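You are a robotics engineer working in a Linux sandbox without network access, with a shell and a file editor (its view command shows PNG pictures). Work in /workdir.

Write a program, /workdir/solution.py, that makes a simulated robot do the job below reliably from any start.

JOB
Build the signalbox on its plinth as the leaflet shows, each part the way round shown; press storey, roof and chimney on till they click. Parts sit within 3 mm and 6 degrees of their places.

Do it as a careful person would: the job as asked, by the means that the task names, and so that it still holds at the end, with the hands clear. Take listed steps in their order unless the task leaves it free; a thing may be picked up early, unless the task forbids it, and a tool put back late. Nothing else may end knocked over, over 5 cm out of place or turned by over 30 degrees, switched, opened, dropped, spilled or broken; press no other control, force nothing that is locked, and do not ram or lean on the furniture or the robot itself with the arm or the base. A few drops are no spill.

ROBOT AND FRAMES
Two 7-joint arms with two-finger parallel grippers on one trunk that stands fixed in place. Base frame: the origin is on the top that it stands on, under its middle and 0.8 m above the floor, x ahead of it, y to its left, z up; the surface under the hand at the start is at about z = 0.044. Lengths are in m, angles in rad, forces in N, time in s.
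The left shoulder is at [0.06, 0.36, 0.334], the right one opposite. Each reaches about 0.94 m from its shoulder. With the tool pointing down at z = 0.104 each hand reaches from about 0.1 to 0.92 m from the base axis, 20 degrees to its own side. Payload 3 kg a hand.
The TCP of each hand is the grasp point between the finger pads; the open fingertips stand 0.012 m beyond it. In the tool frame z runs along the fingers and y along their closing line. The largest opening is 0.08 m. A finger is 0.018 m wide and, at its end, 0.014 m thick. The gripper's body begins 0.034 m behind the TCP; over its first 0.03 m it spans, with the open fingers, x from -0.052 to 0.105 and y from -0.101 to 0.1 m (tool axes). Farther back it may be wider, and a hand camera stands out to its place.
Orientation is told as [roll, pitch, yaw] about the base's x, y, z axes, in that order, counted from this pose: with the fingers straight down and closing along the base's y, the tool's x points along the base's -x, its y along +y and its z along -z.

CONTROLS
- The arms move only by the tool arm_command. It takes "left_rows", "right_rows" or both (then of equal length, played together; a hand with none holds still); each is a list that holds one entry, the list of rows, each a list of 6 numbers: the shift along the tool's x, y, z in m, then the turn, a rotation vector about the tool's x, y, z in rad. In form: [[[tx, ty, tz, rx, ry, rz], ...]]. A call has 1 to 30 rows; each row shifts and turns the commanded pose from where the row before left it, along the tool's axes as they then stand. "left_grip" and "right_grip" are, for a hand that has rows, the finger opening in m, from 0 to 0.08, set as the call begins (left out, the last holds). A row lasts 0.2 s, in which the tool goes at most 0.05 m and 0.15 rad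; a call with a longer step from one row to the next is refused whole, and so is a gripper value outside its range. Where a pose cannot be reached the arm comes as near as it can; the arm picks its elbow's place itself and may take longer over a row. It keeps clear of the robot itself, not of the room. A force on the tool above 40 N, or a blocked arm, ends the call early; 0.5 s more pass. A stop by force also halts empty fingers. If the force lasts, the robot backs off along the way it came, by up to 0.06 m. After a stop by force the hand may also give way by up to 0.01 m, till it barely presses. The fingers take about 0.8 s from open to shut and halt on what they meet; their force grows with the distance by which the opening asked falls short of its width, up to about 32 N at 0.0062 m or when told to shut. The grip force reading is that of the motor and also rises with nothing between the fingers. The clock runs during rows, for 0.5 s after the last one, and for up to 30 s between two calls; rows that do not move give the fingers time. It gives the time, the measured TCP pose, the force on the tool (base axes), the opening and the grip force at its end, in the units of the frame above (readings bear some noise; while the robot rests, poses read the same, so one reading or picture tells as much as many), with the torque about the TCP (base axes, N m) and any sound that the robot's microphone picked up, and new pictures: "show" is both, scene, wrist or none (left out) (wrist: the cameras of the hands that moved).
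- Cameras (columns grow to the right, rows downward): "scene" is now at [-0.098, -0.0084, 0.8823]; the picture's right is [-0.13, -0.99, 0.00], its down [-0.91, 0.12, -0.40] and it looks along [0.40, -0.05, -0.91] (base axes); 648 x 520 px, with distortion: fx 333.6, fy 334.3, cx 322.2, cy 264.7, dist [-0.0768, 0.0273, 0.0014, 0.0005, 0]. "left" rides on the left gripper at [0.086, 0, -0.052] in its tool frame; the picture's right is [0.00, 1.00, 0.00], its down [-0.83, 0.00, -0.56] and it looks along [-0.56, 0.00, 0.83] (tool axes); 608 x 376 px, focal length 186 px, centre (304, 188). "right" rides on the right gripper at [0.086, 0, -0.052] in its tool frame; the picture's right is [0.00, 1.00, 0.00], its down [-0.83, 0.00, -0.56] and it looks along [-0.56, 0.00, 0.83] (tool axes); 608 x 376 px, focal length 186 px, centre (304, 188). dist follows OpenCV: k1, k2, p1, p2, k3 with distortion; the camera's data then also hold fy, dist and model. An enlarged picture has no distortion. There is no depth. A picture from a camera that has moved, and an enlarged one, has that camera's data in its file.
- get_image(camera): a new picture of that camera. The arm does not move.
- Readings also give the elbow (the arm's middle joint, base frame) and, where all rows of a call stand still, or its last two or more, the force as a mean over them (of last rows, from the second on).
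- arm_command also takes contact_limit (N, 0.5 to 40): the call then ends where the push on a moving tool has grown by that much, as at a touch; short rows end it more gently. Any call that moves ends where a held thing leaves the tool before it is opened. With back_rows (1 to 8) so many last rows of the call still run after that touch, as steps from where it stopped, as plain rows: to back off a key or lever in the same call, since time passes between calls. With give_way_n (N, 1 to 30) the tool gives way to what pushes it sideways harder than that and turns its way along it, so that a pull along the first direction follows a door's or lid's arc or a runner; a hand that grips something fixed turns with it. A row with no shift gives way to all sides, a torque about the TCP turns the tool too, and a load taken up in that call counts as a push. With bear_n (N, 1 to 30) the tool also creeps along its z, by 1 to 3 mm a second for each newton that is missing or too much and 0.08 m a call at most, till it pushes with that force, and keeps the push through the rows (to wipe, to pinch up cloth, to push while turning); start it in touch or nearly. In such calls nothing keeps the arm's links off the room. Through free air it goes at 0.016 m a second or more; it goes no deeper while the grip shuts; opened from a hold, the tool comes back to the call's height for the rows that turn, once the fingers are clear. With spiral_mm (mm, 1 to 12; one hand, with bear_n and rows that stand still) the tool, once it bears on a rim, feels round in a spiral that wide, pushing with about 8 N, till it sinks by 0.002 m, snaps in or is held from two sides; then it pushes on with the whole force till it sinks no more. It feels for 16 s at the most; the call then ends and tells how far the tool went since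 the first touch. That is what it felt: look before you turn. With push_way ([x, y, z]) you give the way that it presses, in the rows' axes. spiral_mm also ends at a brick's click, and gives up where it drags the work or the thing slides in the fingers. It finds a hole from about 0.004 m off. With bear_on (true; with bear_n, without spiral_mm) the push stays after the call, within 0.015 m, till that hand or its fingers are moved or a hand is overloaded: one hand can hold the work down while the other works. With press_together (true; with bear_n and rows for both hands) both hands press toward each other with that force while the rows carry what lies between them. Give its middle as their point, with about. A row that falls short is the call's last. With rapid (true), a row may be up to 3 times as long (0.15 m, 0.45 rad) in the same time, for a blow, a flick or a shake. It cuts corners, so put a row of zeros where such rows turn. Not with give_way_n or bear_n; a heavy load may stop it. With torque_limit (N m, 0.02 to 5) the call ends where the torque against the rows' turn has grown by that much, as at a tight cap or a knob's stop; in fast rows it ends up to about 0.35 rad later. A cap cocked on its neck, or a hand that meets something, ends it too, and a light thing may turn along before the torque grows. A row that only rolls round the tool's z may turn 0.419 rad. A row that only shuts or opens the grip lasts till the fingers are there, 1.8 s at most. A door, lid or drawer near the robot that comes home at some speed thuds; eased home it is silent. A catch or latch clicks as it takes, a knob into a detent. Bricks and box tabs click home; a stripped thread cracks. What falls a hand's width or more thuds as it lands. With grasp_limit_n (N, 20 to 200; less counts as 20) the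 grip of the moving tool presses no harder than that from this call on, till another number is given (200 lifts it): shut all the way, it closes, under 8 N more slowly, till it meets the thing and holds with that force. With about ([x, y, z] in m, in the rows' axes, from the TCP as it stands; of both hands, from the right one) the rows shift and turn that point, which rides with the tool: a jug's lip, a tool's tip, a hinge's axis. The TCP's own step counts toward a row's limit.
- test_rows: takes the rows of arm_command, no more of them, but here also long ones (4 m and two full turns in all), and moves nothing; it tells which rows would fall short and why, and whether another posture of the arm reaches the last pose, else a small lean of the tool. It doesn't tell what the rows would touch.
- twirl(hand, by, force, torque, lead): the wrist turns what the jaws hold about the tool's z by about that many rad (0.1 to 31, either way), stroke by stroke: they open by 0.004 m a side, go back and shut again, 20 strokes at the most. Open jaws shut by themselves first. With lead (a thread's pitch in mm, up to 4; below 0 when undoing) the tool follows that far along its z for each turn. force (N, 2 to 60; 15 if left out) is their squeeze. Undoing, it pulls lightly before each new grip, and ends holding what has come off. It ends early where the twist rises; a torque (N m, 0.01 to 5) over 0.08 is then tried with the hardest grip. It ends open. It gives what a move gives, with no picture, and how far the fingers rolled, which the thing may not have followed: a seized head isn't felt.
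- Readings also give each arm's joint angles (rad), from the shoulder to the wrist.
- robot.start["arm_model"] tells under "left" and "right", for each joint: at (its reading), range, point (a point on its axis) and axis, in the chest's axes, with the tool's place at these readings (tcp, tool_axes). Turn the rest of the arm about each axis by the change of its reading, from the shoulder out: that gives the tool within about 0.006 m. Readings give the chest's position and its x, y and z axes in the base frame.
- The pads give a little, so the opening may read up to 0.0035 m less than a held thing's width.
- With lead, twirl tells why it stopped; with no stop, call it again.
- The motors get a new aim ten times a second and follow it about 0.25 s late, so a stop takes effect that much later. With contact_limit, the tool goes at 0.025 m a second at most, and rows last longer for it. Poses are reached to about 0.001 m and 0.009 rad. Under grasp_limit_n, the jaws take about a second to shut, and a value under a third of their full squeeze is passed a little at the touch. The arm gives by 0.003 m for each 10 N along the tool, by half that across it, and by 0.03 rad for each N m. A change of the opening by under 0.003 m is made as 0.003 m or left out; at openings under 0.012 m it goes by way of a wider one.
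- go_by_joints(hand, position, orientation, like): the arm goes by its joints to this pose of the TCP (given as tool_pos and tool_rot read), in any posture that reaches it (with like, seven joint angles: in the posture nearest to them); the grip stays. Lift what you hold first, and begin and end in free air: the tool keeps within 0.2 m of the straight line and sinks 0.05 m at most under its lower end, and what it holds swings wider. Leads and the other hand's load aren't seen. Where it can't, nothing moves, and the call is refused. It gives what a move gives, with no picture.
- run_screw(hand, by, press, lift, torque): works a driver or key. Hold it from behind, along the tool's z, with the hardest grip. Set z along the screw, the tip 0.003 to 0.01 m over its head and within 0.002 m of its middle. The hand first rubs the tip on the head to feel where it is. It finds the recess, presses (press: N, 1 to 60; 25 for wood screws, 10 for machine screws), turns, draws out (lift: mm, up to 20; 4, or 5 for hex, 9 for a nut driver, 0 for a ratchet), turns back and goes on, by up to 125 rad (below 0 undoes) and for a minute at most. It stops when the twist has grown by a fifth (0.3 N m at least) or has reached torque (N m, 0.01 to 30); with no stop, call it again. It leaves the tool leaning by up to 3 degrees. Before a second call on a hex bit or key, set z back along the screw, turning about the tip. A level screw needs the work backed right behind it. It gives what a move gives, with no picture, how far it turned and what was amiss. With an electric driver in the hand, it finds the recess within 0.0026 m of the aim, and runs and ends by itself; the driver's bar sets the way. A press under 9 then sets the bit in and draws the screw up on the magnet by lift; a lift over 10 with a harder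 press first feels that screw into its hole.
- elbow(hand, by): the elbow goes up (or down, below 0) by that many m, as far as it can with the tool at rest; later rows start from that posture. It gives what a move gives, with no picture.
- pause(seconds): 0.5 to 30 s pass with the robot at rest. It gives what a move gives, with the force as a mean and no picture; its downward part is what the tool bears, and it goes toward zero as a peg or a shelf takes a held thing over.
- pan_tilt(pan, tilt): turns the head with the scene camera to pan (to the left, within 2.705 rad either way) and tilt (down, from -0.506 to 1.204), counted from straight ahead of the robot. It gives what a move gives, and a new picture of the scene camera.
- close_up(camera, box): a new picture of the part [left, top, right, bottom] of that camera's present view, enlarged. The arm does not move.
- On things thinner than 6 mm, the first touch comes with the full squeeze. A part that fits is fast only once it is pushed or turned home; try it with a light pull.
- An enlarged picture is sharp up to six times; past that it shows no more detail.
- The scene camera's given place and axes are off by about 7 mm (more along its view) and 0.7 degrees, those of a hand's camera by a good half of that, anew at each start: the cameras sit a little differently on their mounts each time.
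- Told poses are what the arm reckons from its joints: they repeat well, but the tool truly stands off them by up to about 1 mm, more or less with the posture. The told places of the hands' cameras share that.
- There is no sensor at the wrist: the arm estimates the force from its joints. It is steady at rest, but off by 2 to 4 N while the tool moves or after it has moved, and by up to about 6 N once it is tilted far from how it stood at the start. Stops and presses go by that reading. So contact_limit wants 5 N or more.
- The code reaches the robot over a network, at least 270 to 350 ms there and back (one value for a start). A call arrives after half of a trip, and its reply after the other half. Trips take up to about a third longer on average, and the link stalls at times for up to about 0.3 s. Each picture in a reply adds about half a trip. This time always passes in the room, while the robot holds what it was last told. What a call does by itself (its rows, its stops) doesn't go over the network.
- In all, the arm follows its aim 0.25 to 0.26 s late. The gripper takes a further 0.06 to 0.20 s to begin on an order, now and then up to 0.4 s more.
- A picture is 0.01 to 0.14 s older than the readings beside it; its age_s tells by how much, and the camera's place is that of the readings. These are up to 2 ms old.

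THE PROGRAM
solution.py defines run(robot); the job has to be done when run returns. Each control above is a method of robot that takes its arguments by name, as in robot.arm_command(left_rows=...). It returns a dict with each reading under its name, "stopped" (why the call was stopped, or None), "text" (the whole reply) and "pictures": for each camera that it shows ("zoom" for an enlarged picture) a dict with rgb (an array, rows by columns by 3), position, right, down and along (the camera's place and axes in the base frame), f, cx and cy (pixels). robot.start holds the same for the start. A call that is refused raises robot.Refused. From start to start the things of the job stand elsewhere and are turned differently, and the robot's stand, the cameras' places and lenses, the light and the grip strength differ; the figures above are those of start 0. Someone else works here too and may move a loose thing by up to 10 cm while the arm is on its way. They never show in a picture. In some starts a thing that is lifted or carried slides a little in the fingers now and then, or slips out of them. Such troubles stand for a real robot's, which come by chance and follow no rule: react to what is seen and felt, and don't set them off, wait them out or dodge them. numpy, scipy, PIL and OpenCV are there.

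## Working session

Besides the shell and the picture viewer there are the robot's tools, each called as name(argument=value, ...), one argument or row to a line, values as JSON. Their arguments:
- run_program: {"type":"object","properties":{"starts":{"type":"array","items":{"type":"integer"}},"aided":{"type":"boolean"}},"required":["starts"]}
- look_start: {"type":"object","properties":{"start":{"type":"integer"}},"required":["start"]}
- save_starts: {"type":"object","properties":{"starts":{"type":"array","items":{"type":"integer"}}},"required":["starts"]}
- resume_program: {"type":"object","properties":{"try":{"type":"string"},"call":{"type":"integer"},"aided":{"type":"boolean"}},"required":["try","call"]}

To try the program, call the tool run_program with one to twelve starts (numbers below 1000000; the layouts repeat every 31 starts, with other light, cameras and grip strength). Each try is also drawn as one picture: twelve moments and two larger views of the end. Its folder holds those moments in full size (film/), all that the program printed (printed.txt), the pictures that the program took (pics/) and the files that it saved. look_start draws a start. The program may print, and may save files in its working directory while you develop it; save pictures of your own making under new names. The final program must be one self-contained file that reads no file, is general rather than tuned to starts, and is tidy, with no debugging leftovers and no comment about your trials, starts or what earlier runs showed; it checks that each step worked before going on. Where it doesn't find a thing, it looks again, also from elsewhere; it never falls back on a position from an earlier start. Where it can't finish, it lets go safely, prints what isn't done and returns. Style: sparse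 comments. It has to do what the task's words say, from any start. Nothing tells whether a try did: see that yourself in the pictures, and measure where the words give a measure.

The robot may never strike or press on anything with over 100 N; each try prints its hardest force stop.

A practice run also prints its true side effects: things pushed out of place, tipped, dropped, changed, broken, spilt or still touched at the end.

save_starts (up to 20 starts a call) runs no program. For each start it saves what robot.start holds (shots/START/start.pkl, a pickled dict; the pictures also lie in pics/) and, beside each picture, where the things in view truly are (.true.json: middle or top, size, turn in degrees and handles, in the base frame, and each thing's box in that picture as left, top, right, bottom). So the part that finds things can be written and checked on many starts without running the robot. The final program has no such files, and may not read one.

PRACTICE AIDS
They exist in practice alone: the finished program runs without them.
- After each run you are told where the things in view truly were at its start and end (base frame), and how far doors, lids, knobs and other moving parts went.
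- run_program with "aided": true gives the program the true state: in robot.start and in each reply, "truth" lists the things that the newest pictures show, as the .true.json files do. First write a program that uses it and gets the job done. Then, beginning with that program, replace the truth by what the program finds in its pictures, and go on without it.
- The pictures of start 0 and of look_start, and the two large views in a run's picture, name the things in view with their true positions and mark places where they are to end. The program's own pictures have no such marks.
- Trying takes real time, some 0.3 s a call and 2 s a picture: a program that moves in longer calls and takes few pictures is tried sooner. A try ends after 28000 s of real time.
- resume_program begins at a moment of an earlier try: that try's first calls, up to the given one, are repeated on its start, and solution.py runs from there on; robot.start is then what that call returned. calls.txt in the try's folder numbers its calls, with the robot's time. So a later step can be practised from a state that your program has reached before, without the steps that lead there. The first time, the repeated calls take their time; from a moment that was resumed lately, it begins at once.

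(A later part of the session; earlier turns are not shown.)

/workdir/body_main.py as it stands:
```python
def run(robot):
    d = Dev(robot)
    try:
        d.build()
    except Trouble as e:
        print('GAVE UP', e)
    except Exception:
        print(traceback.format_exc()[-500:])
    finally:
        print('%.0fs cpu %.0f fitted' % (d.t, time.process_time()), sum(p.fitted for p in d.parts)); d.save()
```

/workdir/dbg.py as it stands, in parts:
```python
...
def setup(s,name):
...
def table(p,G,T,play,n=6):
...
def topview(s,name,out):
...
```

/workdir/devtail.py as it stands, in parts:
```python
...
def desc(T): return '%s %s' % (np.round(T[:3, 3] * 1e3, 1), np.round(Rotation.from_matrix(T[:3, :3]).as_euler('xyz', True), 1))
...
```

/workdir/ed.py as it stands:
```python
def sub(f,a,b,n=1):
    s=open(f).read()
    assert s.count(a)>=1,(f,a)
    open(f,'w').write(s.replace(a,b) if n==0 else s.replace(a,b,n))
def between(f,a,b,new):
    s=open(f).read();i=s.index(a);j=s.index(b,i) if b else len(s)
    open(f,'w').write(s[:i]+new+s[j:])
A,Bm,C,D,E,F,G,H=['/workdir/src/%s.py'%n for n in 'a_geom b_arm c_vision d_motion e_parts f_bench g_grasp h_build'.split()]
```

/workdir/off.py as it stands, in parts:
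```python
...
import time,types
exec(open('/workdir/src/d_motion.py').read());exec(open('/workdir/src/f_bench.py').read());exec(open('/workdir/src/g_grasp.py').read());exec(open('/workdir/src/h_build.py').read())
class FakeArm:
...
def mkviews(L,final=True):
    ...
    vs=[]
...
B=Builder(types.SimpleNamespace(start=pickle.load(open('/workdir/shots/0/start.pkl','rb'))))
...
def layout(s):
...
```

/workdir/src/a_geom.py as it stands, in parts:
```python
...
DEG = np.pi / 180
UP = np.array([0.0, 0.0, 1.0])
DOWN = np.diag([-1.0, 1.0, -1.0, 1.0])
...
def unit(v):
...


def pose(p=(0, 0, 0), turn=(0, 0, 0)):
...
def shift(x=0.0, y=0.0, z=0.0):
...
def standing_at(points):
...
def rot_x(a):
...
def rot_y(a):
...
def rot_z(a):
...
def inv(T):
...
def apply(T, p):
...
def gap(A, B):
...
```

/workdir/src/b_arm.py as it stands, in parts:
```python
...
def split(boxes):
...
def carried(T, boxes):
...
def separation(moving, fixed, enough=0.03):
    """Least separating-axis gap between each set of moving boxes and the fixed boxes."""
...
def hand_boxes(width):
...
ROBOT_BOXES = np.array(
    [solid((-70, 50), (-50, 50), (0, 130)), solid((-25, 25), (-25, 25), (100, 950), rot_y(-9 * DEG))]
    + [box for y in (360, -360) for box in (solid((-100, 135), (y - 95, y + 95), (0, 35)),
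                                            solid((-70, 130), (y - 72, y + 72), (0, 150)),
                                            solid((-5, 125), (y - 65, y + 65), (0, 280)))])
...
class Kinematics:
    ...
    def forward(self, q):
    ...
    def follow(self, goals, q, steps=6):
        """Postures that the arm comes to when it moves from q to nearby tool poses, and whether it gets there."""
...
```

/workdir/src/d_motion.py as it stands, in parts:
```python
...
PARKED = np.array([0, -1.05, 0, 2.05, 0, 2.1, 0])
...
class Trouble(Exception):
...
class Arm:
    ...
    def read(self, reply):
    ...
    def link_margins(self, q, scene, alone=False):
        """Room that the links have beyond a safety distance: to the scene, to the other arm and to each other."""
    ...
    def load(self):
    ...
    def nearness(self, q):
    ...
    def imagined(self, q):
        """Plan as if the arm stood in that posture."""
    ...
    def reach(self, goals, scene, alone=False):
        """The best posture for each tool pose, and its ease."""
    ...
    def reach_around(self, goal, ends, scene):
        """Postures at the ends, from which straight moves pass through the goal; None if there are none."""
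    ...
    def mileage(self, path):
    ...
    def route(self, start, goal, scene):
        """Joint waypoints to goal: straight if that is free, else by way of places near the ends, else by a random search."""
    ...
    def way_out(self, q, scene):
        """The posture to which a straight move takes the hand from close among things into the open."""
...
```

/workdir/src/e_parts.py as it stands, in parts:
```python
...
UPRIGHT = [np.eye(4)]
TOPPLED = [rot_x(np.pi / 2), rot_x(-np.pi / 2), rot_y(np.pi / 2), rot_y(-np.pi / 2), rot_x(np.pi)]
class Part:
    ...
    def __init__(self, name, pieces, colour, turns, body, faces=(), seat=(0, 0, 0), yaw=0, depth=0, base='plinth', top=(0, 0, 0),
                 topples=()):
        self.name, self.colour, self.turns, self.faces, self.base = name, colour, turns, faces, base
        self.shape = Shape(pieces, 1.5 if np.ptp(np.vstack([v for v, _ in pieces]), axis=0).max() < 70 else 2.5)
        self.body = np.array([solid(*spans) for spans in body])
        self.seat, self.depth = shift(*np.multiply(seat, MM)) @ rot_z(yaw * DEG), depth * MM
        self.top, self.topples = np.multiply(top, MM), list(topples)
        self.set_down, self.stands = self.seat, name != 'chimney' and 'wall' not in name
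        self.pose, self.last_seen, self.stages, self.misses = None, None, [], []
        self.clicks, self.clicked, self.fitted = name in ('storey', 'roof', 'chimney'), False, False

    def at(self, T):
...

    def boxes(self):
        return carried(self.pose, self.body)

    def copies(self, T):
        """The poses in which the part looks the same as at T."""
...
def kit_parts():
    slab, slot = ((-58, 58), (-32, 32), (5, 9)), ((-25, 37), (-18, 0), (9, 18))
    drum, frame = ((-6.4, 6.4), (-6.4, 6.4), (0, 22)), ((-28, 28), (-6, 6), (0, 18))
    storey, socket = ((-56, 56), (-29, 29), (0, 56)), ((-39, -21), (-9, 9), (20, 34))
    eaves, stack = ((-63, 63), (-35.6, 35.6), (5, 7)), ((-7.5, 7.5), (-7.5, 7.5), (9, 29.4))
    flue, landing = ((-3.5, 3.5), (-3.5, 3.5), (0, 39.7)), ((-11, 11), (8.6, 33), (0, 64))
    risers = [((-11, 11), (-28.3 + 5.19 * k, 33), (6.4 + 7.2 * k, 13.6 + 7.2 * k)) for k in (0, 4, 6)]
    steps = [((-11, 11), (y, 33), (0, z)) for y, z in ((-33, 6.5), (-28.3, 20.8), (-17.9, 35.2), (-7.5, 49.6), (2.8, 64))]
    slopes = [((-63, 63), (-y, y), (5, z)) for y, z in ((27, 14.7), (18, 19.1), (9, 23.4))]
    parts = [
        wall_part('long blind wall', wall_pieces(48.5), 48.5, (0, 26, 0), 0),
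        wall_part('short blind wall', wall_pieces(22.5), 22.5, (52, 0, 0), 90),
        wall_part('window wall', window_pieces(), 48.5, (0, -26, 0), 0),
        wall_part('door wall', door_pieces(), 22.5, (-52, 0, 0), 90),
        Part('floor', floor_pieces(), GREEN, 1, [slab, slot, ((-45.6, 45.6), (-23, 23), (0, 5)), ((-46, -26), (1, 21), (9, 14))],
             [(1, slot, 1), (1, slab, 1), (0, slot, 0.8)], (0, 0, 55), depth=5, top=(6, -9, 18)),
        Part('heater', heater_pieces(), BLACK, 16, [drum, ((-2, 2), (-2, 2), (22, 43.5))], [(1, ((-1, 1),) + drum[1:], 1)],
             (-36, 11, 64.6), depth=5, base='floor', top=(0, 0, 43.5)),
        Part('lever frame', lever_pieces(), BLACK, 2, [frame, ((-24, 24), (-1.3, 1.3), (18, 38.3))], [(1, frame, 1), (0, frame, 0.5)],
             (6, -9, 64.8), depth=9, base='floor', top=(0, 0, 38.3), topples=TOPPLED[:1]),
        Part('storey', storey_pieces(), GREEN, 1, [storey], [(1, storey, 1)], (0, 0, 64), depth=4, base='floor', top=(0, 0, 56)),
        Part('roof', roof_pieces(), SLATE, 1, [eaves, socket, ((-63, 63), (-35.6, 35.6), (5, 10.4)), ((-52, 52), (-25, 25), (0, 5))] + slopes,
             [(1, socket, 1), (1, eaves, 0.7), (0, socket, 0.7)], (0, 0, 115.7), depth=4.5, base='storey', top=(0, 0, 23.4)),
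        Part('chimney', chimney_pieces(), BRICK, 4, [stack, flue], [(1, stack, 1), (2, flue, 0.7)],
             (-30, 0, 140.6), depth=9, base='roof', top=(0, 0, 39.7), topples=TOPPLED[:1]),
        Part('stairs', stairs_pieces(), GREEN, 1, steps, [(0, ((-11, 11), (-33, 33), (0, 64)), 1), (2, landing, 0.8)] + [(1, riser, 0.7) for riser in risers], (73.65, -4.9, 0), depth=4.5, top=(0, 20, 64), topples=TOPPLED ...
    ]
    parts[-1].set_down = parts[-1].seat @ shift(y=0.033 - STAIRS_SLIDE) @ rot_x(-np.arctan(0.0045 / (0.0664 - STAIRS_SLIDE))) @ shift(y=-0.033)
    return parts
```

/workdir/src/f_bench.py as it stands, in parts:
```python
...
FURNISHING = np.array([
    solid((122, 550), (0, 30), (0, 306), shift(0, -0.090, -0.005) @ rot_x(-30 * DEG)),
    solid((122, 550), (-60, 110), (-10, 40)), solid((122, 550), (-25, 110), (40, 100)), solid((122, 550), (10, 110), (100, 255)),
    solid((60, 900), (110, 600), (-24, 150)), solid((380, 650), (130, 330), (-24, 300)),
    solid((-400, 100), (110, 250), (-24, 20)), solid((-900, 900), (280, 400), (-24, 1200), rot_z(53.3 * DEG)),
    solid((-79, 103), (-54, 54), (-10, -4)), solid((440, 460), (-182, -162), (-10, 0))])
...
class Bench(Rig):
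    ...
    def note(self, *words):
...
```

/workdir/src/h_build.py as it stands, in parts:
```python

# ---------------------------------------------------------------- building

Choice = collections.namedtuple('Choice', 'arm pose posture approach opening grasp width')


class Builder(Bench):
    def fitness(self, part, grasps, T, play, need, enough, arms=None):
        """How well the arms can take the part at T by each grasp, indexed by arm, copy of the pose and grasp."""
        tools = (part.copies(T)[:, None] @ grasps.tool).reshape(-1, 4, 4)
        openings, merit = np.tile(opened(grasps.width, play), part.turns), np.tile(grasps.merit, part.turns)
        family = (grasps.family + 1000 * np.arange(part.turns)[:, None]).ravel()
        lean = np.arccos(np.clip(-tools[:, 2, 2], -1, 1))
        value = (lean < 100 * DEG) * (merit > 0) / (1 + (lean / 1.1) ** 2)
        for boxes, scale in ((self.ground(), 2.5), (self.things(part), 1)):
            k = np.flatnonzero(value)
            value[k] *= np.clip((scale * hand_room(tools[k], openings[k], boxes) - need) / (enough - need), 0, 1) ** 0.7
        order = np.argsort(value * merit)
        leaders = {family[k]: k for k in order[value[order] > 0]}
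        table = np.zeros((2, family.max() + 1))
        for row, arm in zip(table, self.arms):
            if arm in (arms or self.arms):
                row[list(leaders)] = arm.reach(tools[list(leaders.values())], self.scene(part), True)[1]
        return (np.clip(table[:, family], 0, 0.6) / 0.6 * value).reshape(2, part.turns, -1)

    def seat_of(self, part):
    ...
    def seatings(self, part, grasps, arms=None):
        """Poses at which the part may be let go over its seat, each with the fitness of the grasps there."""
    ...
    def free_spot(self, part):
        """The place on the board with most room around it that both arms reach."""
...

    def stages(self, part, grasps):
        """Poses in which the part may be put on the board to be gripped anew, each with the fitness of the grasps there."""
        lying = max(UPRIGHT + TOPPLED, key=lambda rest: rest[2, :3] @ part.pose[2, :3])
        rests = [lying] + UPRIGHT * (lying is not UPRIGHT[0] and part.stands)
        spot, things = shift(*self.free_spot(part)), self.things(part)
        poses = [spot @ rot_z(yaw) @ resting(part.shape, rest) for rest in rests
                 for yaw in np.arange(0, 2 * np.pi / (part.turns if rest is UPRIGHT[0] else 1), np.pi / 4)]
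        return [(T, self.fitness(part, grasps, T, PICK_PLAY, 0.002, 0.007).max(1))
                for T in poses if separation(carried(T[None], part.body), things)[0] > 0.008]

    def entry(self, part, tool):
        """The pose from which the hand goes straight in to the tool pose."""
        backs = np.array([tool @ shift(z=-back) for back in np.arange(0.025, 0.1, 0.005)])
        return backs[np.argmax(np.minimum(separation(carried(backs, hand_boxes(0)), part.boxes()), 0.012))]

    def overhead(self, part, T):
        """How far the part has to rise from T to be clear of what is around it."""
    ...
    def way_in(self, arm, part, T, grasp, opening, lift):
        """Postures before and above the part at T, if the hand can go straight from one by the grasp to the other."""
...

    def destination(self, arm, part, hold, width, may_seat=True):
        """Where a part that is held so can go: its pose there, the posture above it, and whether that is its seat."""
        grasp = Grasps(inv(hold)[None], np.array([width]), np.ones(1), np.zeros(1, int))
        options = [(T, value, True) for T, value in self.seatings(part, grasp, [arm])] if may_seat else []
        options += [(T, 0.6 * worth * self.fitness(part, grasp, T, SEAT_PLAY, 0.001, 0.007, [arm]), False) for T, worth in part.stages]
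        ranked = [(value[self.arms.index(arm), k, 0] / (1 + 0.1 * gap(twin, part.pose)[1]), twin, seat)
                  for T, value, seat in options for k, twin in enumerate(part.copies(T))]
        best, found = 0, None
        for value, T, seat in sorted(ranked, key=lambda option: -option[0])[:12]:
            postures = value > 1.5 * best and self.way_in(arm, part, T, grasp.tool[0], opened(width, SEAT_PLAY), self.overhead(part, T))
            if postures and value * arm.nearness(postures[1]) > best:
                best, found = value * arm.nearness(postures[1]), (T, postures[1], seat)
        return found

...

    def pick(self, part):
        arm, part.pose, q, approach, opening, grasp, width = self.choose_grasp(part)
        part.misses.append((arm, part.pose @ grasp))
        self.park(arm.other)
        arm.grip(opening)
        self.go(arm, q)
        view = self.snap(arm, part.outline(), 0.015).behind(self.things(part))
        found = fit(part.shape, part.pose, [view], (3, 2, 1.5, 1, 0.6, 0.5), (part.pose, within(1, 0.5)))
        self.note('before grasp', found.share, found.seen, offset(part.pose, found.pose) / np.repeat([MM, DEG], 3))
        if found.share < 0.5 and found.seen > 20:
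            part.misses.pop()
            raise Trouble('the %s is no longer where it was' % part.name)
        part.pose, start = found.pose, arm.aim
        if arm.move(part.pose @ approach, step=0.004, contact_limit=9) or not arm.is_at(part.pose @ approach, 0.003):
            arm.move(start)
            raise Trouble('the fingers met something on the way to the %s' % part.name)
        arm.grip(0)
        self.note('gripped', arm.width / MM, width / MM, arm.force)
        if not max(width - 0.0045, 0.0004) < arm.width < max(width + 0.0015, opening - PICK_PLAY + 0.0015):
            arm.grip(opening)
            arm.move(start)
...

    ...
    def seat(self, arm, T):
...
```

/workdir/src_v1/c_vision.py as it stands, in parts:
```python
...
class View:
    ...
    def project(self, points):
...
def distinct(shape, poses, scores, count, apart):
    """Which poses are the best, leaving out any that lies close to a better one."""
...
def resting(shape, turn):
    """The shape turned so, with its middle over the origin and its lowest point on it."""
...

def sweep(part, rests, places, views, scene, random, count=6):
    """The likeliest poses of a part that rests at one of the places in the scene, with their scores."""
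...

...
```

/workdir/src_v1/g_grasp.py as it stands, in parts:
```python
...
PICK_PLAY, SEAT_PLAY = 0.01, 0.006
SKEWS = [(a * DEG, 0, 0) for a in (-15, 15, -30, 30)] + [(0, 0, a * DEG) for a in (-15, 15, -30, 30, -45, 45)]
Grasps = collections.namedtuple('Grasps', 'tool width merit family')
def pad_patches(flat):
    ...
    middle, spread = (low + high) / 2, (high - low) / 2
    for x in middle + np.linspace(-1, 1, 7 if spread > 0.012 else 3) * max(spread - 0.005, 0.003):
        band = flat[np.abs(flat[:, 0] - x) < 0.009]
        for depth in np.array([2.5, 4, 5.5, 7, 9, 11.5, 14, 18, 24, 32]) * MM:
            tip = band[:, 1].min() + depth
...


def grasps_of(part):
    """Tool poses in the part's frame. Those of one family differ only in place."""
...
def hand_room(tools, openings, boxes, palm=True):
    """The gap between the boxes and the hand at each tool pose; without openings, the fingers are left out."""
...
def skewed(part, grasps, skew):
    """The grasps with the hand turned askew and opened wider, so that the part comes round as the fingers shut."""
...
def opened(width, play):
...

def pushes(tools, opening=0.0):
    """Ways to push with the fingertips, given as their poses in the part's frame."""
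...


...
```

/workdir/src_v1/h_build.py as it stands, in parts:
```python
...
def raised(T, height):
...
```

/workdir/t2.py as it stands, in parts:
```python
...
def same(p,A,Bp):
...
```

View /workdir/runs/014_start33/film.png

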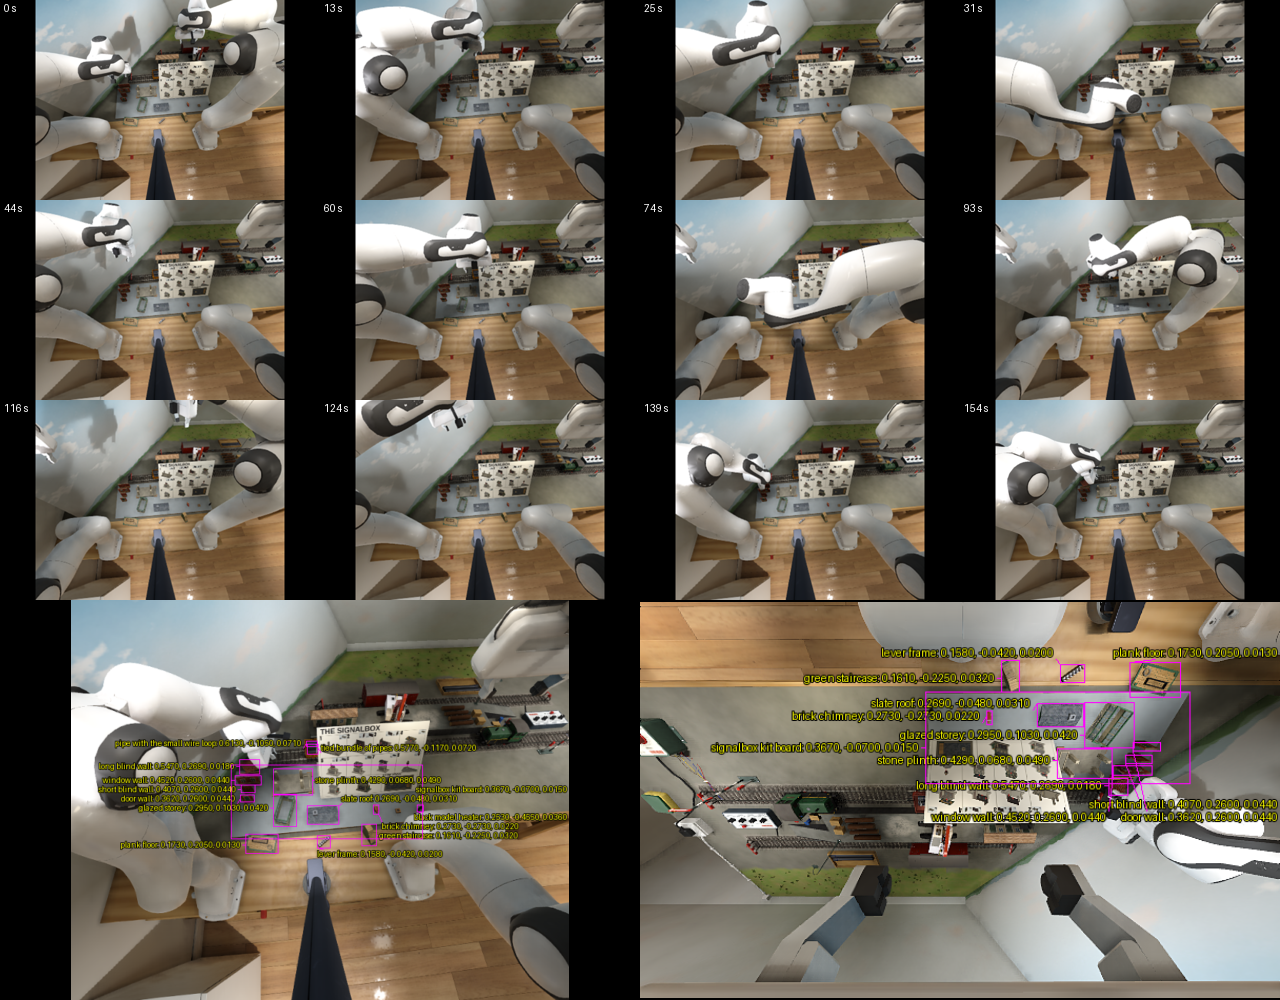

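```bash
cd /workdir
cp -r src src_v2 && python3 - <<'EOF'
from ed import *
s=open(H).read()
i=s.index("    def pick(self, part):")
plan='''

# ---------------------------------------------------------------- choosing grasps and places

STANDOFF = 0.11
MEETINGS = np.array([shift(x, 0, z) @ rot_z(yaw) @ rot_x(tip) @ rot_y(roll) for x, z in ((0.25, 0.12), (0.26, 0.2), (0.28, 0.3))
                     for yaw in (-0.5, 0, 0.5) for tip in (-0.4, 0, 0.4) for roll in np.arange(12) * np.pi / 6])

Pick = collections.namedtuple('Pick', 'arm pose posture approach opening grasp width')
Target = collections.namedtuple('Target', 'kind worth pose posture taker', defaults=[None])


class Planner(Bench):
'''
body=s[s.index("    def fitness("):i]
open('src/h_plan.py','w').write(plan+body.rstrip()+'\n')
open('src/i_build.py','w').write('''

# ---------------------------------------------------------------- building

class Builder(Planner):
'''+s[i:])
import os;os.remove(H)
sub('ed.py',"A,Bm,C,D,E,F,G,H=","A,Bm,C,D,E,F,G,H,I=");sub('ed.py',"g_grasp h_build","g_grasp h_plan i_build")
sub('off.py',"exec(open('/workdir/src/h_build.py').read())","exec(open('/workdir/src/h_plan.py').read());exec(open('/workdir/src/i_build.py').read())")
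sub('build_dev.sh',"[a-g]_","[a-h]_");sub('build_dev.sh',"h_build","i_build")
EOF
python3 - <<'EOF'
import os;os.chdir('/workdir')
from ed import *
between(H,"    def stages(","    def entry(",'''    def stages(self, part):
        """Poses in which the part may be put on the board to be gripped anew, each with the fitness of the grasps there."""
        lying = max(UPRIGHT + TOPPLED, key=lambda rest: rest[2, :3] @ part.pose[2, :3])
        rests = [rest for rest in UPRIGHT + TOPPLED if (rest is lying or rest is UPRIGHT[0]) and is_steady(part.shape, rest)]
        spot, things = shift(*self.free_spot(part)), self.things(part)
        poses = [spot @ rot_z(yaw) @ resting(part.shape, rest) for rest in rests
                 for yaw in np.arange(0, 2 * np.pi / (part.turns if rest is UPRIGHT[0] else 1), np.pi / 4)]
        return [(T, self.fitness(part, part.grasps, T, PICK_PLAY, 0.002, 0.007).max(1))
                for T in poses if separation(carried(T[None], part.body), things)[0] > 0.008]

''')
between(H,"    def destination(",None,'''    def set_down(self, arm, part, grasp, width, stages):
        """The best target among its seat and the stages for a part that is held by the grasp."""
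        grasps, side = Grasps(grasp[None], np.array([width]), np.ones(1), np.zeros(1, int)), self.arms.index(arm)
        options = [('seat', T, part.best * value) for T, value in self.seatings(part, grasps, [arm])]
        options += [('stage', T, 0.6 * worth * self.fitness(part, grasps, T, SEAT_PLAY, 0.001, 0.007, [arm])) for T, worth in stages]
        ranked = [(value[side, k, 0] * part.trust(kind, twin) / (1 + 0.1 * gap(twin, part.pose)[1]), kind, twin)
                  for kind, T, value in options for k, twin in enumerate(part.copies(T))]
        best = Target(None, 0, None, None)
        for value, kind, T in sorted(ranked, key=lambda option: -option[0])[:12]:
            postures = value > 1.5 * best.worth and self.way_in(arm, part, T, grasp, opened(width, SEAT_PLAY), self.overhead(part, T))
            if postures and value * arm.nearness(postures[1]) > best.worth:
                best = Target(kind, value * arm.nearness(postures[1]), T, postures[1])
        return best

    def meeting(self, arm, part, grasp, width):
        """The best target in the air at which the other hand takes the part over, by a grasp that suits its seat."""
        other, grasps = arm.other, part.grasps
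        value = part.seat_value[self.arms.index(other)] * grasps.merit
        value[value > 0] *= side_by_side(grasp, width, grasps.tool[value > 0], grasps.width[value > 0])
        for k in distinct(part.shape, grasps.tool, value, 4, 0.015):
            found = (value[k] > 0 and self.set_down(other, part, grasps.tool[k], grasps.width[k], []).kind
                     and self.meet(arm, part, grasp, grasps.tool[k]))
            if found:
                T, mine, theirs = found
                taker = Pick(other, T, theirs, grasps.tool[k], opened(grasps.width[k], PICK_PLAY), grasps.tool[k], grasps.width[k])
                return Target('meeting', 0.4 * value[k] * arm.nearness(mine) * part.trust('meeting', T), T, mine, taker)
        return Target(None, 0, None, None)

    def meet(self, arm, part, grasp, taken):
        """A pose of the part in the air, the holder's posture there and the taker's just short of it."""
        across = (taken - grasp)[:3, 2] * (1 if arm is self.left else -1)
        turn = Rotation.align_vectors([(0, 1, 0)], [unit(across)])[0].as_rotvec()
        poses, scene = MEETINGS @ pose(turn=turn) @ shift(*-part.shape.centre), self.scene(part)
        for tool in (grasp, taken, grasp @ shift(z=-STANDOFF), taken @ shift(z=-STANDOFF)):
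            poses = poses[((poses @ tool)[:, 2, 2] < 0.3) & (separation(carried(poses @ tool, hand_boxes(0.08)), scene) > 0.025)]
        (mine, ease), (_, their_ease) = arm.reach(poses @ grasp, scene, True), arm.other.reach(poses @ taken, scene, True)
        merit = np.clip(np.minimum(ease, their_ease), 0, 0.6) * arm.nearness(mine) / (0.2 + poses[:, 2, 3])
        merit *= [part.trust('meeting', T) for T in poses]
        for k in np.argsort(-merit)[:min(8, np.count_nonzero(merit))]:
            theirs = arm.other.reach_around(poses[k] @ taken, [poses[k] @ taken @ shift(z=-STANDOFF)], scene)
            with arm.imagined(mine[k]):
                if theirs and arm.other.link_margins(theirs[0], scene).min() > 0:
                    return poses[k], mine[k], theirs[0]
        return None

    def destination(self, arm, part, grasp, width):
        """Where a part that is held by the grasp had best go next."""
        best = self.set_down(arm, part, grasp, width, part.stages or [])
        if part.stages is not None and best.worth < 0.25 * part.best:
            best = max(best, self.meeting(arm, part, grasp, width), key=lambda target: target.worth)
        return best

    def appraise(self, part):
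        part.grasps, part.stages = grasps_of(part), None
        part.seat_value = np.max([value.max(1) for _, value in self.seatings(part, part.grasps)], axis=0)
        part.best = (part.seat_value * part.grasps.merit).max()

    def staging_value(self, part):
        """The worth of each grasp for putting the part down and taking it anew, once or twice."""
        stages, value = self.stages(part), np.zeros_like(part.seat_value)
        for _ in range(2):
            onward = np.maximum(part.seat_value, value) * part.grasps.merit
            part.stages = [(T, (fitness * onward).max()) for T, fitness in stages]
            value = np.max([value] + [0.6 * worth * fitness for (_, worth), (_, fitness) in zip(part.stages, stages)], axis=0)
        return value

    def passing_value(self, part, ways):
        """The worth of each grasp that can be had for passing the part to the other hand."""
        grasps, value = part.grasps, np.zeros_like(part.seat_value)
        for side, worth in enumerate(part.seat_value[::-1] * grasps.merit):
            had = np.max([fitness[side].max(0) for _, fitness in ways], axis=0) > 0
            for k in distinct(part.shape, grasps.tool, worth, 20, 0.015):
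                both = side_by_side(grasps.tool[k], grasps.width[k], grasps.tool[had], grasps.width[had])
                value[side, had] = np.maximum(value[side, had], 0.4 * worth[k] * both)
        return value

    def choose_grasp(self, part):
        """A way to pick the part up: for its seat if that can be, else to grip it anew, at need with the hand askew."""
        def with_fitness(way, factor=1.0):
            return way, factor * self.fitness(part, way, part.pose, PICK_PLAY, 0.0015, 0.006) * way.merit

        self.appraise(part)
        ways = [with_fitness(part.grasps)]
        choice = self.best_way(part, ways, part.seat_value, 0.15 * part.best)
        if choice is None:
            onward = np.maximum(part.seat_value, self.staging_value(part))
            choice = self.best_way(part, ways, np.maximum(onward, self.passing_value(part, ways)), 0.015 * part.best)
        if choice is None:
            ways += [with_fitness(skewed(part, part.grasps, skew), 0.5) for skew in SKEWS]
            choice = self.best_way(part, ways, np.maximum(onward, self.passing_value(part, ways)), 0)
        if choice is None:
            raise Trouble('the %s lies where no hand can take it' % part.name)
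        return choice

    def best_way(self, part, ways, onward, least):
        grasps, value = part.grasps, np.array([fitness for _, fitness in ways]) * onward[:, None]
        for arm, tool in part.misses:
            tools = part.copies(part.pose)[:, None] @ grasps.tool
            alike = (tools[..., :3, :3] * tool[:3, :3]).sum((2, 3)) > 2.6
            value[:, self.arms.index(arm)] *= np.where(alike, 0.3, 0.7)
        choice, most = None, 0
        for _ in range(40):
            best = way, side, turn, k = np.unravel_index(value.argmax(), value.shape)
            if value[best] <= max(least, 1.5 * most):
                break
            arm, T, approach = self.arms[side], part.copies(part.pose)[turn], ways[way][0]
            opening = opened(approach.width[k], PICK_PLAY)
            postures = self.way_in(arm, part, T, approach.tool[k], opening, self.overhead(part, T))
            if postures:
                with arm.imagined(postures[1]):
                    target = self.destination(arm, part.at(T), grasps.tool[k], grasps.width[k])
                    worth = value[best] * arm.nearness(target.posture) if target.kind else 0
                if worth > most:
                    choice, most = Pick(arm, T, postures[0], approach.tool[k], opening, grasps.tool[k], grasps.width[k]), worth
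                    self.note('grasp', arm.name, value[best], 'way', way, 'merit', grasps.merit[k], 'onward', onward[side, k], target.kind, grasps.tool[k] @ DOWN)
            value[way, side, turn, grasps.family == grasps.family[k]] *= 0.7
            value[best] = 0
        return choice
''')
sub(H,"part.best * value) for T, value in self.seatings","value) for T, value in self.seatings")
sub(G,"def pushes(",'''def side_by_side(tool, width, tools, widths):
    """How well a hand at each of the tool poses can come and go while another at the tool pose holds the same part."""
    backs = standing_at(np.outer((0, -0.02, -0.05), UP))
    boxes = carried(tool @ backs, hand_boxes(opened(width, PICK_PLAY))).reshape(-1, 15)
    value = np.clip(10 * np.linalg.norm((tools - tool)[:, :3] @ (0, 0, -0.22, 1), axis=1) - 1.8, 0, 1)
    for back in backs:
        k = np.flatnonzero(value)
        value[k] = np.clip((hand_room(tools[k] @ back, opened(widths[k], PICK_PLAY), boxes) - 0.003) / 0.007, 0, value[k])
    return value


def pushes(''')
sub(C,"def sweep(",'''def is_steady(shape, turn):
    """Whether the shape stands safely on a level top when it is turned so."""
    corners = apply(resting(shape, turn), shape.corners)
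    foot = corners[corners[:, 2] < 0.0012, :2]
    return len(foot) > 2 and np.ptp(foot, axis=0).min() > 0.25 * corners[:, 2].max() and (foot.min(0) < 0.002).all() and (foot.max(0) > -0.002).all()


def sweep(''')
sub(E,"""        self.set_down, self.stands = self.seat, name != 'chimney' and 'wall' not in name
        self.pose, self.last_seen, self.stages, self.misses = None, None, [], []
""","""        self.set_down, self.pose, self.last_seen, self.misses, self.setbacks = self.seat, None, None, [], []
        self.grasps, self.seat_value, self.best, self.stages = None, None, 0, None
""")
sub(E,"    def boxes(self):",'''    def trust(self, kind, T):
        """Less for a kind of target that has failed with the present hold, and least for the very same."""
        return np.prod([0.3 if np.abs(T - failed).max() < 0.3 else 0.7 for failed_kind, failed in self.setbacks if failed_kind == kind])

    def boxes(self):''')
EOF
cat > t4.py <<'EOF'
from off import *
notes=[];B.note=lambda *w: notes.append(w)
def timed(arm,goal,scene):
    try: P=arm.route(arm.way_out(arm.q,scene),arm.way_out(goal,scene),scene);L=arm.mileage(P);o=('(%.1fm)'%L if arm.holds and L>0.8 else '')+('F' if abs(goal[4])>1.9 else '')
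    except NoWay: o='**NOWAY'
    arm.q=goal;arm.tool=arm.kin.forward(goal)[0]
    return o
def home(a): a.holds=None;a.q=PARKED;a.tool=a.kin.forward(PARKED)[0]
def trial(p):
    o=p.name[:5];t0=time.process_time()
    for rep in range(4):
        try:
            arm,p.pose,q,ap,op,g,w=B.choose_grasp(p);o+=' %s%.2g%s'%(arm.name[0].upper(),notes[-1][2],'k%d'%notes[-1][4] if notes[-1][4] else '');arm.width=op
            o+=timed(arm,q,B.scene())
            arm.q=arm.kin.follow(raised(p.pose@ap,B.overhead(p,p.pose))[None],[q],10)[0][0];arm.width=w;arm.holds,arm.hold=p,inv(g)
            t=B.destination(arm,p,g,w)
            if t.kind=='meeting':
                o+='>m'+timed(arm,t.posture,B.scene(p));p.pose=t.pose;k=t.taker;k.arm.width=k.opening;o+='+'+timed(k.arm,k.posture,B.scene())+'@%.2f'%apply(t.pose,p.shape.centre)[2]
                home(arm);arm=k.arm;arm.q=arm.kin.follow((t.pose@k.grasp)[None],[k.posture],10)[0][0];arm.holds,arm.hold,arm.width=p,inv(k.grasp),k.width
                t=B.destination(arm,p,k.grasp,k.width)
            if not t.kind: o+='**NOSET';break
            o+='>'+t.kind[:2]+timed(arm,t.posture,B.scene(p))
        except Trouble as e: o+=' **NOGRASP';break
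        finally:
            for a in B.arms: home(a)
        p.pose=t.pose
        if t.kind=='seat': break
    return o+' [%.0fs]'%(time.process_time()-t0)
if __name__=='__main__':
  for s in eval(sys.argv[1]):
    layout(s);out=[]
    for p in B.parts:
        if len(sys.argv)<3 or any(k in p.name for k in sys.argv[2:]): out.append(trial(p))
        p.pose=B.seat_of(p)
    print(s,'|'.join(out),flush=True)
EOF
cat > t8.py <<'EOF'
# dropped parts: t8.py name rests yaws
from t4 import *
import dbg
for r in eval(sys.argv[2]):
  for y in eval(sys.argv[3]):
    p=dbg.setup(9,sys.argv[1]);spot=B.free_spot(p);p.pose=shift(*spot)@rot_z(y*DEG)@resting(p.shape,TOPPLED[r])
    print(r,y,np.round(spot,2),trial(p),flush=True)
EOF
python3 -c "
from off import *
for p in B.parts: print(p.name,[int(is_steady(p.shape,r)) for r in UPRIGHT+TOPPLED])"
(timeout 500 python3 t8.py "long blind wall" "[0]" "[0,45,90,135,200]" > o0.txt 2>&1 &) ; timeout 500 python3 t4.py "[15,30,8]" lever stair > o1.txt 2>&1; sleep 5; cat o0.txt o1.txt
```

```text
long blind wall [0, 1, 1, 0, 0, 0]
short blind wall [0, 1, 1, 0, 0, 0]
window wall [0, 1, 1, 0, 0, 0]
door wall [0, 1, 1, 0, 0, 0]
floor [1, 0, 0, 0, 0, 1]
heater [1, 1, 1, 1, 1, 0]
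lever frame [1, 1, 1, 0, 0, 0]
storey [1, 1, 1, 1, 1, 1]
roof [1, 0, 0, 0, 0, 0]
chimney [0, 1, 1, 1, 1, 0]
stairs [1, 0, 1, 1, 1, 0]
0 0 [0.3  0.05 0.01] long  R0.03>m+@0.30>se [8s]
0 45 [0.3  0.05 0.01] long  R0.024>m+@0.30>se [11s]
0 90 [0.3  0.05 0.01] long  L0.011>m+@0.30>se [13s]
0 135 [0.3  0.05 0.01] long  R0.03>m+@0.30>se [9s]
0 200 [0.3  0.05 0.01] long  R0.032>m+@0.30>se [8s]
15 lever L0.01k6>m+@0.20>se [8s]|stair R0.23>seF [2s]
30 lever **NOGRASP [5s]|stair R0.16>st L0.27>seF [9s]
8 lever R0.25F>se(2.2m) [6s]|stair L0.0075F>m+F@0.12>se(0.9m)F [17s]
```

```bash
cd /workdir && cat > t9.py <<'EOF'
from dbg import *
ims=[]
for s in (15,30):
    p=setup(s,'lever frame');G=grasps_of(p);print(s,desc(p.pose),len(G.tool));table(p,G,p.pose,0.01,5);ims.append(topview(s,'lever frame',0))
cv2.imwrite('v/a.png',np.hstack(ims))
EOF
python3 t9.py 2>&1 | cut -c1-200
```

```text
15 [ 188.1 -180.3    6. ] [ 90.   0. -63.] 5024
  c1 tcp [  0. -11.  17.] z [ 0.23  0.12 -0.97] x [-0.9 -0.4 -0.3] w 56 merit 0.27 room 2.0 L -1.49 R 0.06
  c0 tcp [ 0. 11. 17.] z [ 0.23  0.12 -0.97] x [-0.9 -0.4 -0.3] w 56 merit 0.27 room 2.0 L -1.49 R 0.06
  c0 tcp [ 0.  9. 14.] z [ 0.09  0.05 -0.99] x [-0.9 -0.5 -0.1] w 56 merit 0.36 room 0.9 L -0.89 R 0.18
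  c1 tcp [ 0. -9. 14.] z [ 0.09  0.05 -0.99] x [-0.9 -0.5 -0.1] w 56 merit 0.36 room 0.9 L -0.89 R 0.18
  c0 tcp [ 0.  8. 12.] z [-0. -0. -1.] x [-0.9 -0.5  0. ] w 56 merit 0.38 room 0.7 L -0.15 R 0.28
30 [ 151.9 -260.7    6. ] [90.  0. 89.] 5024
  c1 tcp [  0. -12.  12.] z [-0.26  0.   -0.97] x [-1.   0.   0.3] w 56 merit 0.36 room 4.2 L 0.19 R 0.22
  c0 tcp [ 0. 12. 12.] z [-0.26  0.   -0.97] x [-1.   0.   0.3] w 56 merit 0.36 room 4.2 L 0.19 R 0.22
  c1 tcp [  0. -13.  10.] z [-0.5   0.01 -0.87] x [-0.9  0.   0.5] w 56 merit 0.29 room 3.6 L 0.76 R 0.06
  c0 tcp [ 0. 13. 10.] z [-0.5   0.01 -0.87] x [-0.9  0.   0.5] w 56 merit 0.29 room 3.6 L 0.76 R 0.06
  c0 tcp [ 0. 12. 14.] z [-0.1   0.   -0.99] x [-1.   0.   0.1] w 56 merit 0.26 room 0.7 L -0.76 R 0.10
```

View /workdir/v/a.png

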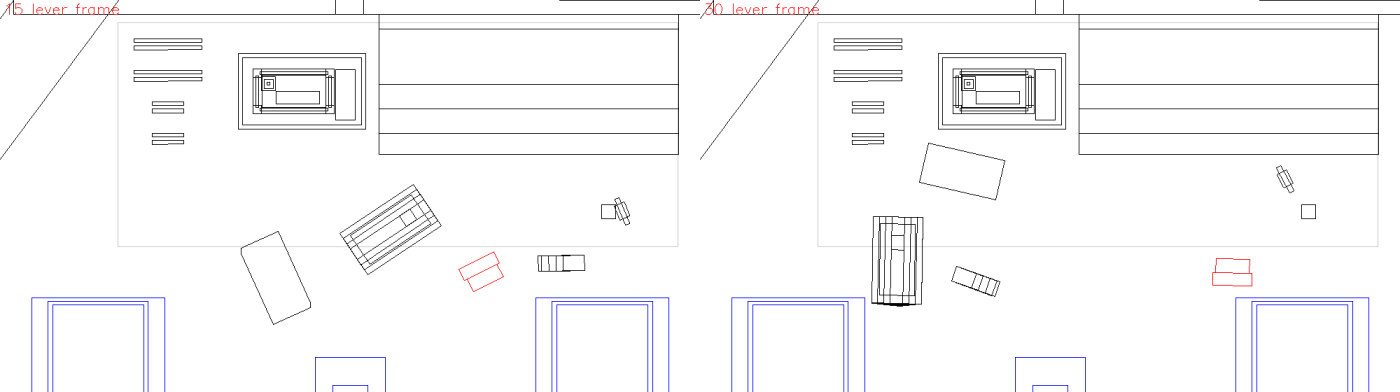

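```bash
cd /workdir && cat > t9.py <<'EOF'
from dbg import *
np.set_printoptions(suppress=True,linewidth=200,precision=3)
p=setup(30,'lever frame');B.appraise(p);G=p.grasps;print(p.best,B.free_spot(p))
st=B.stages(p);sv=B.staging_value(p)
for (T,w),(_,f) in zip(p.stages,st): print(desc(T),round(w,3),(f>0).sum(1),((f>0)&(G.width>.05)).sum(1))
f=B.fitness(p,G,p.pose,PICK_PLAY,.0015,.006).max(1)*G.merit
pv=B.passing_value(p,[(G,f[:,None])])
for side in (0,1):
  for k in np.argsort(-f[side])[:5]: print(side,desc(G.tool[k]@DOWN),G.width[k],f[side,k].round(3),sv[side,k].round(3),pv[side,k].round(3))
EOF
python3 t9.py 2>&1 | cut -c1-200
```

```text
0.7067700434867799 [ 0.269 -0.01   0.014]
[269.2  -9.7  14. ] [0. 0. 0.] 0.538 [750 750] [168 168]
[269.2  -9.7  14. ] [ 0.  0. 45.] 0.707 [850 850] [108 108]
[269.2  -9.7  14. ] [ 0.  0. 90.] 0.707 [624 624] [206 206]
[269.2  -9.7  14. ] [  0.   0. 135.] 0.617 [576 576] [302 302]
[269.2   9.5  20. ] [90.  0.  0.] 0.0 [198 198] [198 198]
[255.7   3.8  20. ] [90.  0. 45.] 0.0 [2 2] [2 2]
[250.1  -9.7  20. ] [90.  0. 90.] 0.0 [122 102] [122 102]
[255.7 -23.2  20. ] [ 90.  -0. 135.] 0.0 [282 282] [282 282]
[269.2 -28.8  20. ] [ 90.   0. 180.] 0.0 [92 92] [92 92]
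[282.7 -23.2  20. ] [  90.    0. -135.] 0.0 [68 68] [68 68]
[288.4  -9.7  20. ] [ 90.   0. -90.] 0.0 [36 36] [36 36]
[282.7   3.8  20. ] [ 90.   0. -45.] 0.0 [210 210] [210 210]
0 [ 0.  12.5 10.3] [ -0. -60. -90.] 0.056 0.238 0.0 0.0
0 [  0.  -12.5  10.3] [  0. -60.  90.] 0.056 0.238 0.0 0.0
0 [ 0.  12.1 16. ] [ -0. -60. -90.] 0.056 0.229 0.0 0.0
0 [  0.  -12.1  16. ] [  0. -60.  90.] 0.056 0.229 0.0 0.0
0 [ 0.  10.4 15. ] [ -0. -60. -90.] 0.056 0.199 0.0 0.0
1 [ 0.  10.2 11.7] [  0. -75. -90.] 0.056 0.141 0.0 0.0
1 [  0.  -10.2  11.7] [  0. -75.  90.] 0.056 0.141 0.0 0.0
1 [  0.  -12.1  12.2] [  0. -75.  90.] 0.056 0.123 0.0 0.0
1 [ 0.  12.1 12.2] [  0. -75. -90.] 0.056 0.123 0.0 0.0
1 [  0.  -10.6   7. ] [  0. -75.  90.] 0.056 0.112 0.0 0.0
```

```bash
cd /workdir && python3 - <<'EOF'
from ed import *
between(H,"    def staging_value(","    def best_way(",'''    def detour_value(self, part, ways):
        """The worth of each grasp for passing the part to the other hand, or for putting it down once or twice first."""
        grasps, stages, value = part.grasps, self.stages(part), np.zeros_like(part.seat_value)
        had = sum([fitness.max(1) for _, fitness in ways] + [fitness for _, fitness in stages], value) > 0
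        for side, worth in enumerate(part.seat_value[::-1] * grasps.merit):
            for k in distinct(part.shape, grasps.tool, worth, 16, 0.015):
                gains = had[side] & (value[side] < 0.3 * worth[k])
                both = side_by_side(grasps.tool[k], grasps.width[k], grasps.tool[gains], grasps.width[gains])
                value[side, gains] = np.maximum(value[side, gains], 0.4 * worth[k] * both)
        for _ in range(2):
            onward = np.maximum(part.seat_value, value) * grasps.merit
            part.stages = [(T, (fitness * onward).max()) for T, fitness in stages]
            value = np.max([value] + [0.6 * worth * fitness for (_, worth), (_, fitness) in zip(part.stages, stages)], axis=0)
        return np.maximum(part.seat_value, value)

    def choose_grasp(self, part):
        """A way to pick the part up: for its seat if that can be, else to grip it anew, at need with the hand askew."""
        def with_fitness(way, factor=1.0):
            return way, factor * self.fitness(part, way, part.pose, PICK_PLAY, 0.0015, 0.006) * way.merit

        self.appraise(part)
        ways = [with_fitness(part.grasps)]
        choice = (self.best_way(part, ways, part.seat_value, 0.15 * part.best)
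                  or self.best_way(part, ways, self.detour_value(part, ways), 0.012 * part.best))
        if choice is None:
            ways += [with_fitness(skewed(part, part.grasps, skew), 0.5) for skew in SKEWS]
            choice = self.best_way(part, ways, self.detour_value(part, ways), 0)
        if choice is None:
            raise Trouble('the %s lies where no hand can take it' % part.name)
        return choice

''')
sub(G,"np.linspace(-1, 1, 7 if spread > 0.012 else 3) * max(spread - 0.005, 0.003)","np.linspace(-1, 1, 7 if spread > 0.012 else 5) * max(spread - 0.005, 0.006)")
sub(G,"        band = flat[np.abs(flat[:, 0] - x) < 0.009]\n","        band = flat[np.abs(flat[:, 0] - x) < 0.009]\n")
sub(E,"[(1, frame, 1), (0, frame, 0.5)]","[(1, frame, 1), (0, frame, 0.5), (0, frame[:2] + ((11, 18),), 0.7)]")
EOF
(timeout 500 python3 t8.py "lever frame" "[0]" "[0,45,90,135,200,300]" > o0.txt 2>&1 &) ; timeout 500 python3 t4.py "[15,30,26]" lever stair > o1.txt 2>&1; sleep 5; cat o0.txt o1.txt
```

```text
0 0 [0.27 0.01 0.01] lever L0.049>seF [14s]
0 45 [0.27 0.01 0.01] lever L0.094>m+@0.20>se [17s]
0 90 [0.27 0.01 0.01] lever L0.06>m+@0.30>se [17s]
0 135 [0.27 0.01 0.01] lever R0.044>m+@0.30>se [16s]
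0 200 [0.27 0.01 0.01] lever L0.064>m+@0.20>se [16s]
0 300 [0.27 0.01 0.01] lever L0.049>seF [13s]
15 lever L0.013>m+@0.30>se [18s]|stair R0.23>seF [3s]
30 lever R0.0068F>st R0.11>mF+@0.20>se [42s]|stair R0.16>st L0.27>seF [9s]
26 lever L0.21k5>se [9s]|stair R0.14>m+F@0.30>se [12s]
```

```bash
cd /workdir && grep gauge runs/017_start40/notes.txt | cut -c1-150 | head -30; cat > t9.py <<'EOF'
from off import *
L=load('017_start40');arms,vs=mkviews(L);K=L[-1]['poses']['plinth'][0]
def ortho(v,z=0.014):
    y,x=np.meshgrid(np.arange(0.55,-0.15,-0.001),np.arange(0.8,0.3,-0.001));P=np.c_[x.ravel(),y.ravel(),np.full(x.size,z)]
    uv=v.project(P)[0].astype(np.float32).reshape(*x.shape,2);im=cv2.remap(v.rgb,uv[...,0],uv[...,1],cv2.INTER_LINEAR)[...,::-1].copy()
    for c,R,h in zip(*split(carried(K,FURNISHING))):
        Q=c+np.array(list(itertools.product((-1,1),repeat=3)))*h@R.T
        cv2.polylines(im,[cv2.convexHull(np.c_[550-Q[:,1]*1e3,800-Q[:,0]*1e3].astype(np.int32))],True,(0,255,255))
    cv2.putText(im,str(v.id),(5,20),0,0.7,(0,0,255));return im
cv2.imwrite('v/a.png',np.vstack([np.hstack([ortho(vs[i]) for i in r]) for r in ((0,1),(2,7))]))
EOF
python3 t9.py
```

```text
[72 175s p26] gauge 0.91 362 [-0.06 -0.22 -0.16  0.18 -0.01  0.05] [np.float64(0.84), np.float64(0.82), np.float64(0.82), np.float64(0.82)]
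[75 179s p28] gauge 0.88 291 [ 0.18 -0.18 -0.24 -0.04  0.1   0.11] [np.float64(0.83), np.float64(0.81), np.float64(0.79), np.float64(0.81)]
[104 239s p35] gauge 0.99 294 [-0.27  1.06 -0.33  0.37 -0.69  0.01] [np.float64(0.95), np.float64(0.93), np.float64(0.93), np.float64(0.92)]
[107 242s p37] gauge 0.99 274 [-0.29 -0.55  0.09 -0.15  0.04  0.03] [np.float64(0.92), np.float64(0.91), np.float64(0.9), np.float64(0.9)]
[140 313s p44] gauge 0.96 545 [-1.3   0.81 -0.23 -0.08 -0.14  0.14] [np.float64(0.85), np.float64(0.83), np.float64(0.83), np.float64(0.83)]
[143 315s p46] gauge 0.93 546 [-0.11 -0.11  0.27  0.08  0.11 -0.08] [np.float64(0.8), np.float64(0.78), np.float64(0.78), np.float64(0.78)]
[176 392s p53] gauge 0.88 418 [-3.08  0.17  1.17  0.23 -0.53  0.21] [np.float64(0.74), np.float64(0.65), np.float64(0.7), np.float64(0.67)]
[179 394s p55] gauge 0.88 412 [-0.04  0.07 -0.05 -0.06 -0.03  0.18] [np.float64(0.75), np.float64(0.73), np.float64(0.64), np.float64(0.66)]
[213 478s p62] gauge 0.8 866 [ 0.44  0.01  0.28  0.32 -0.37  0.02] [np.float64(0.74), np.float64(0.72), np.float64(0.72), np.float64(0.72)]
[216 481s p64] gauge 0.81 827 [-0.33  0.04 -0.65 -0.09  0.39  0.06] [np.float64(0.74), np.float64(0.72), np.float64(0.72), np.float64(0.72)]
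[256 569s p71] gauge 0.88 299 [-0.34 -0.29 -0.51  0.14 -0.24 -0.02] [np.float64(0.84), np.float64(0.82), np.float64(0.81), np.float64(0.82)]
[259 572s p73] gauge 0.86 293 [ 0.15 -0.09  0.22  0.12  0.   -0.02] [np.float64(0.84), np.float64(0.81), np.float64(0.82), np.float64(0.59)]
[293 649s p80] gauge 0.87 725 [ 0.28 -0.25 -0.23 -0.23  0.33  0.22] [np.float64(0.77), np.float64(0.64), np.float64(0.64), np.float64(0.67)]
[296 653s p82] gauge 0.86 621 [-0.33  0.03 -0.08 -0.01 -0.28  0.11] [np.float64(0.78), np.float64(0.61), np.float64(0.65), np.float64(0.63)]
[341 738s p93] gauge 0.82 2255 [-0.07 -0.13 -0.18 -0.01 -0.04  0.24] [np.float64(0.74), np.float64(0.72), np.float64(0.72), np.float64(0.72)]
[344 743s p95] gauge 0.81 2157 [-0.33 -0.28  0.22  0.05  0.12 -0.08] [np.float64(0.74), np.float64(0.72), np.float64(0.72), np.float64(0.72)]
[377 827s p102] gauge 0.81 639 [ 0.   -0.33  0.17 -0.06  0.01  0.16] [np.float64(0.85), np.float64(0.83), np.float64(0.83), np.float64(0.83)]
[380 830s p104] gauge 0.8 645 [-0.02  0.53  0.07 -0.06 -0.09 -0.08] [np.float64(0.87), np.float64(0.85), np.float64(0.85), np.float64(0.85)]
[414 906s p110] gauge 0.93 114 [-1.17  0.42 -0.82 -0.    1.24 -0.  ] [np.float64(0.75), np.float64(0.73), np.float64(0.72), np.float64(0.67)]
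[448 977s p115] gauge 0.83 285 [-2.01  0.5   1.61  0.09 -1.1  -0.03] [np.float64(0.84), np.float64(0.82), np.float64(0.82), np.float64(0.82)]
[451 980s p117] gauge 0.83 284 [-1.8   0.02  1.57  0.08 -0.08 -0.08] [np.float64(0.85), np.float64(0.83), np.float64(0.83), np.float64(0.83)]
[482 1046s p124] gauge 1.0 193 [-0.14  0.58 -0.15  0.01  0.1   0.04] [np.float64(0.77), np.float64(0.57), np.float64(0.75), np.float64(0.41)]
[509 1102s p129] gauge 0.84 844 [ 1.22  0.35 -1.67  0.19  0.8   0.32] [np.float64(0.8), np.float64(0.78), np.float64(0.78), np.float64(0.78)]
[512 1104s p131] gauge 0.77 835 [ 0.44 -0.05 -0.39  0.08 -0.22 -0.1 ] [np.float64(0.73), np.float64(0.71), np.float64(0.71), np.float64(0.71)]
[538 1158s p136] gauge 0.88 691 [ 3.68 -0.29 -2.01 -0.18  2.26 -0.4 ] [np.float64(0.75), np.float64(0.73), np.float64(0.73), np.float64(0.73)]
[541 1161s p138] gauge 0.93 594 [ 0.16  0.06 -0.17 -0.17  0.12 -0.2 ] [np.float64(0.75), np.float64(0.73), np.float64(0.72), np.float64(0.72)]
[571 1227s p143] gauge 0.94 1027 [ 0.77  0.37 -0.7   1.11  0.48 -0.15] [np.float64(0.84), np.float64(0.82), np.float64(0.82), np.float64(0.82)]
[574 1230s p145] gauge 0.89 1028 [ 0.69 -0.6  -0.73  0.18  0.22  0.2 ] [np.float64(0.79), np.float64(0.7), np.float64(0.77), np.float64(0.77)]
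[600 1290s p151] gauge 0.91 881 [-0.    0.   -0.15  0.55 -1.01 -0.14] [np.float64(0.88), np.float64(0.86), np.float64(0.86), np.float64(0.86)]
[603 1293s p153] gauge 0.93 877 [ 0.11 -0.11 -0.32  0.25  0.41  0.3 ] [np.float64(0.9), np.float64(0.88), np.float64(0.88), np.float64(0.88)]
```

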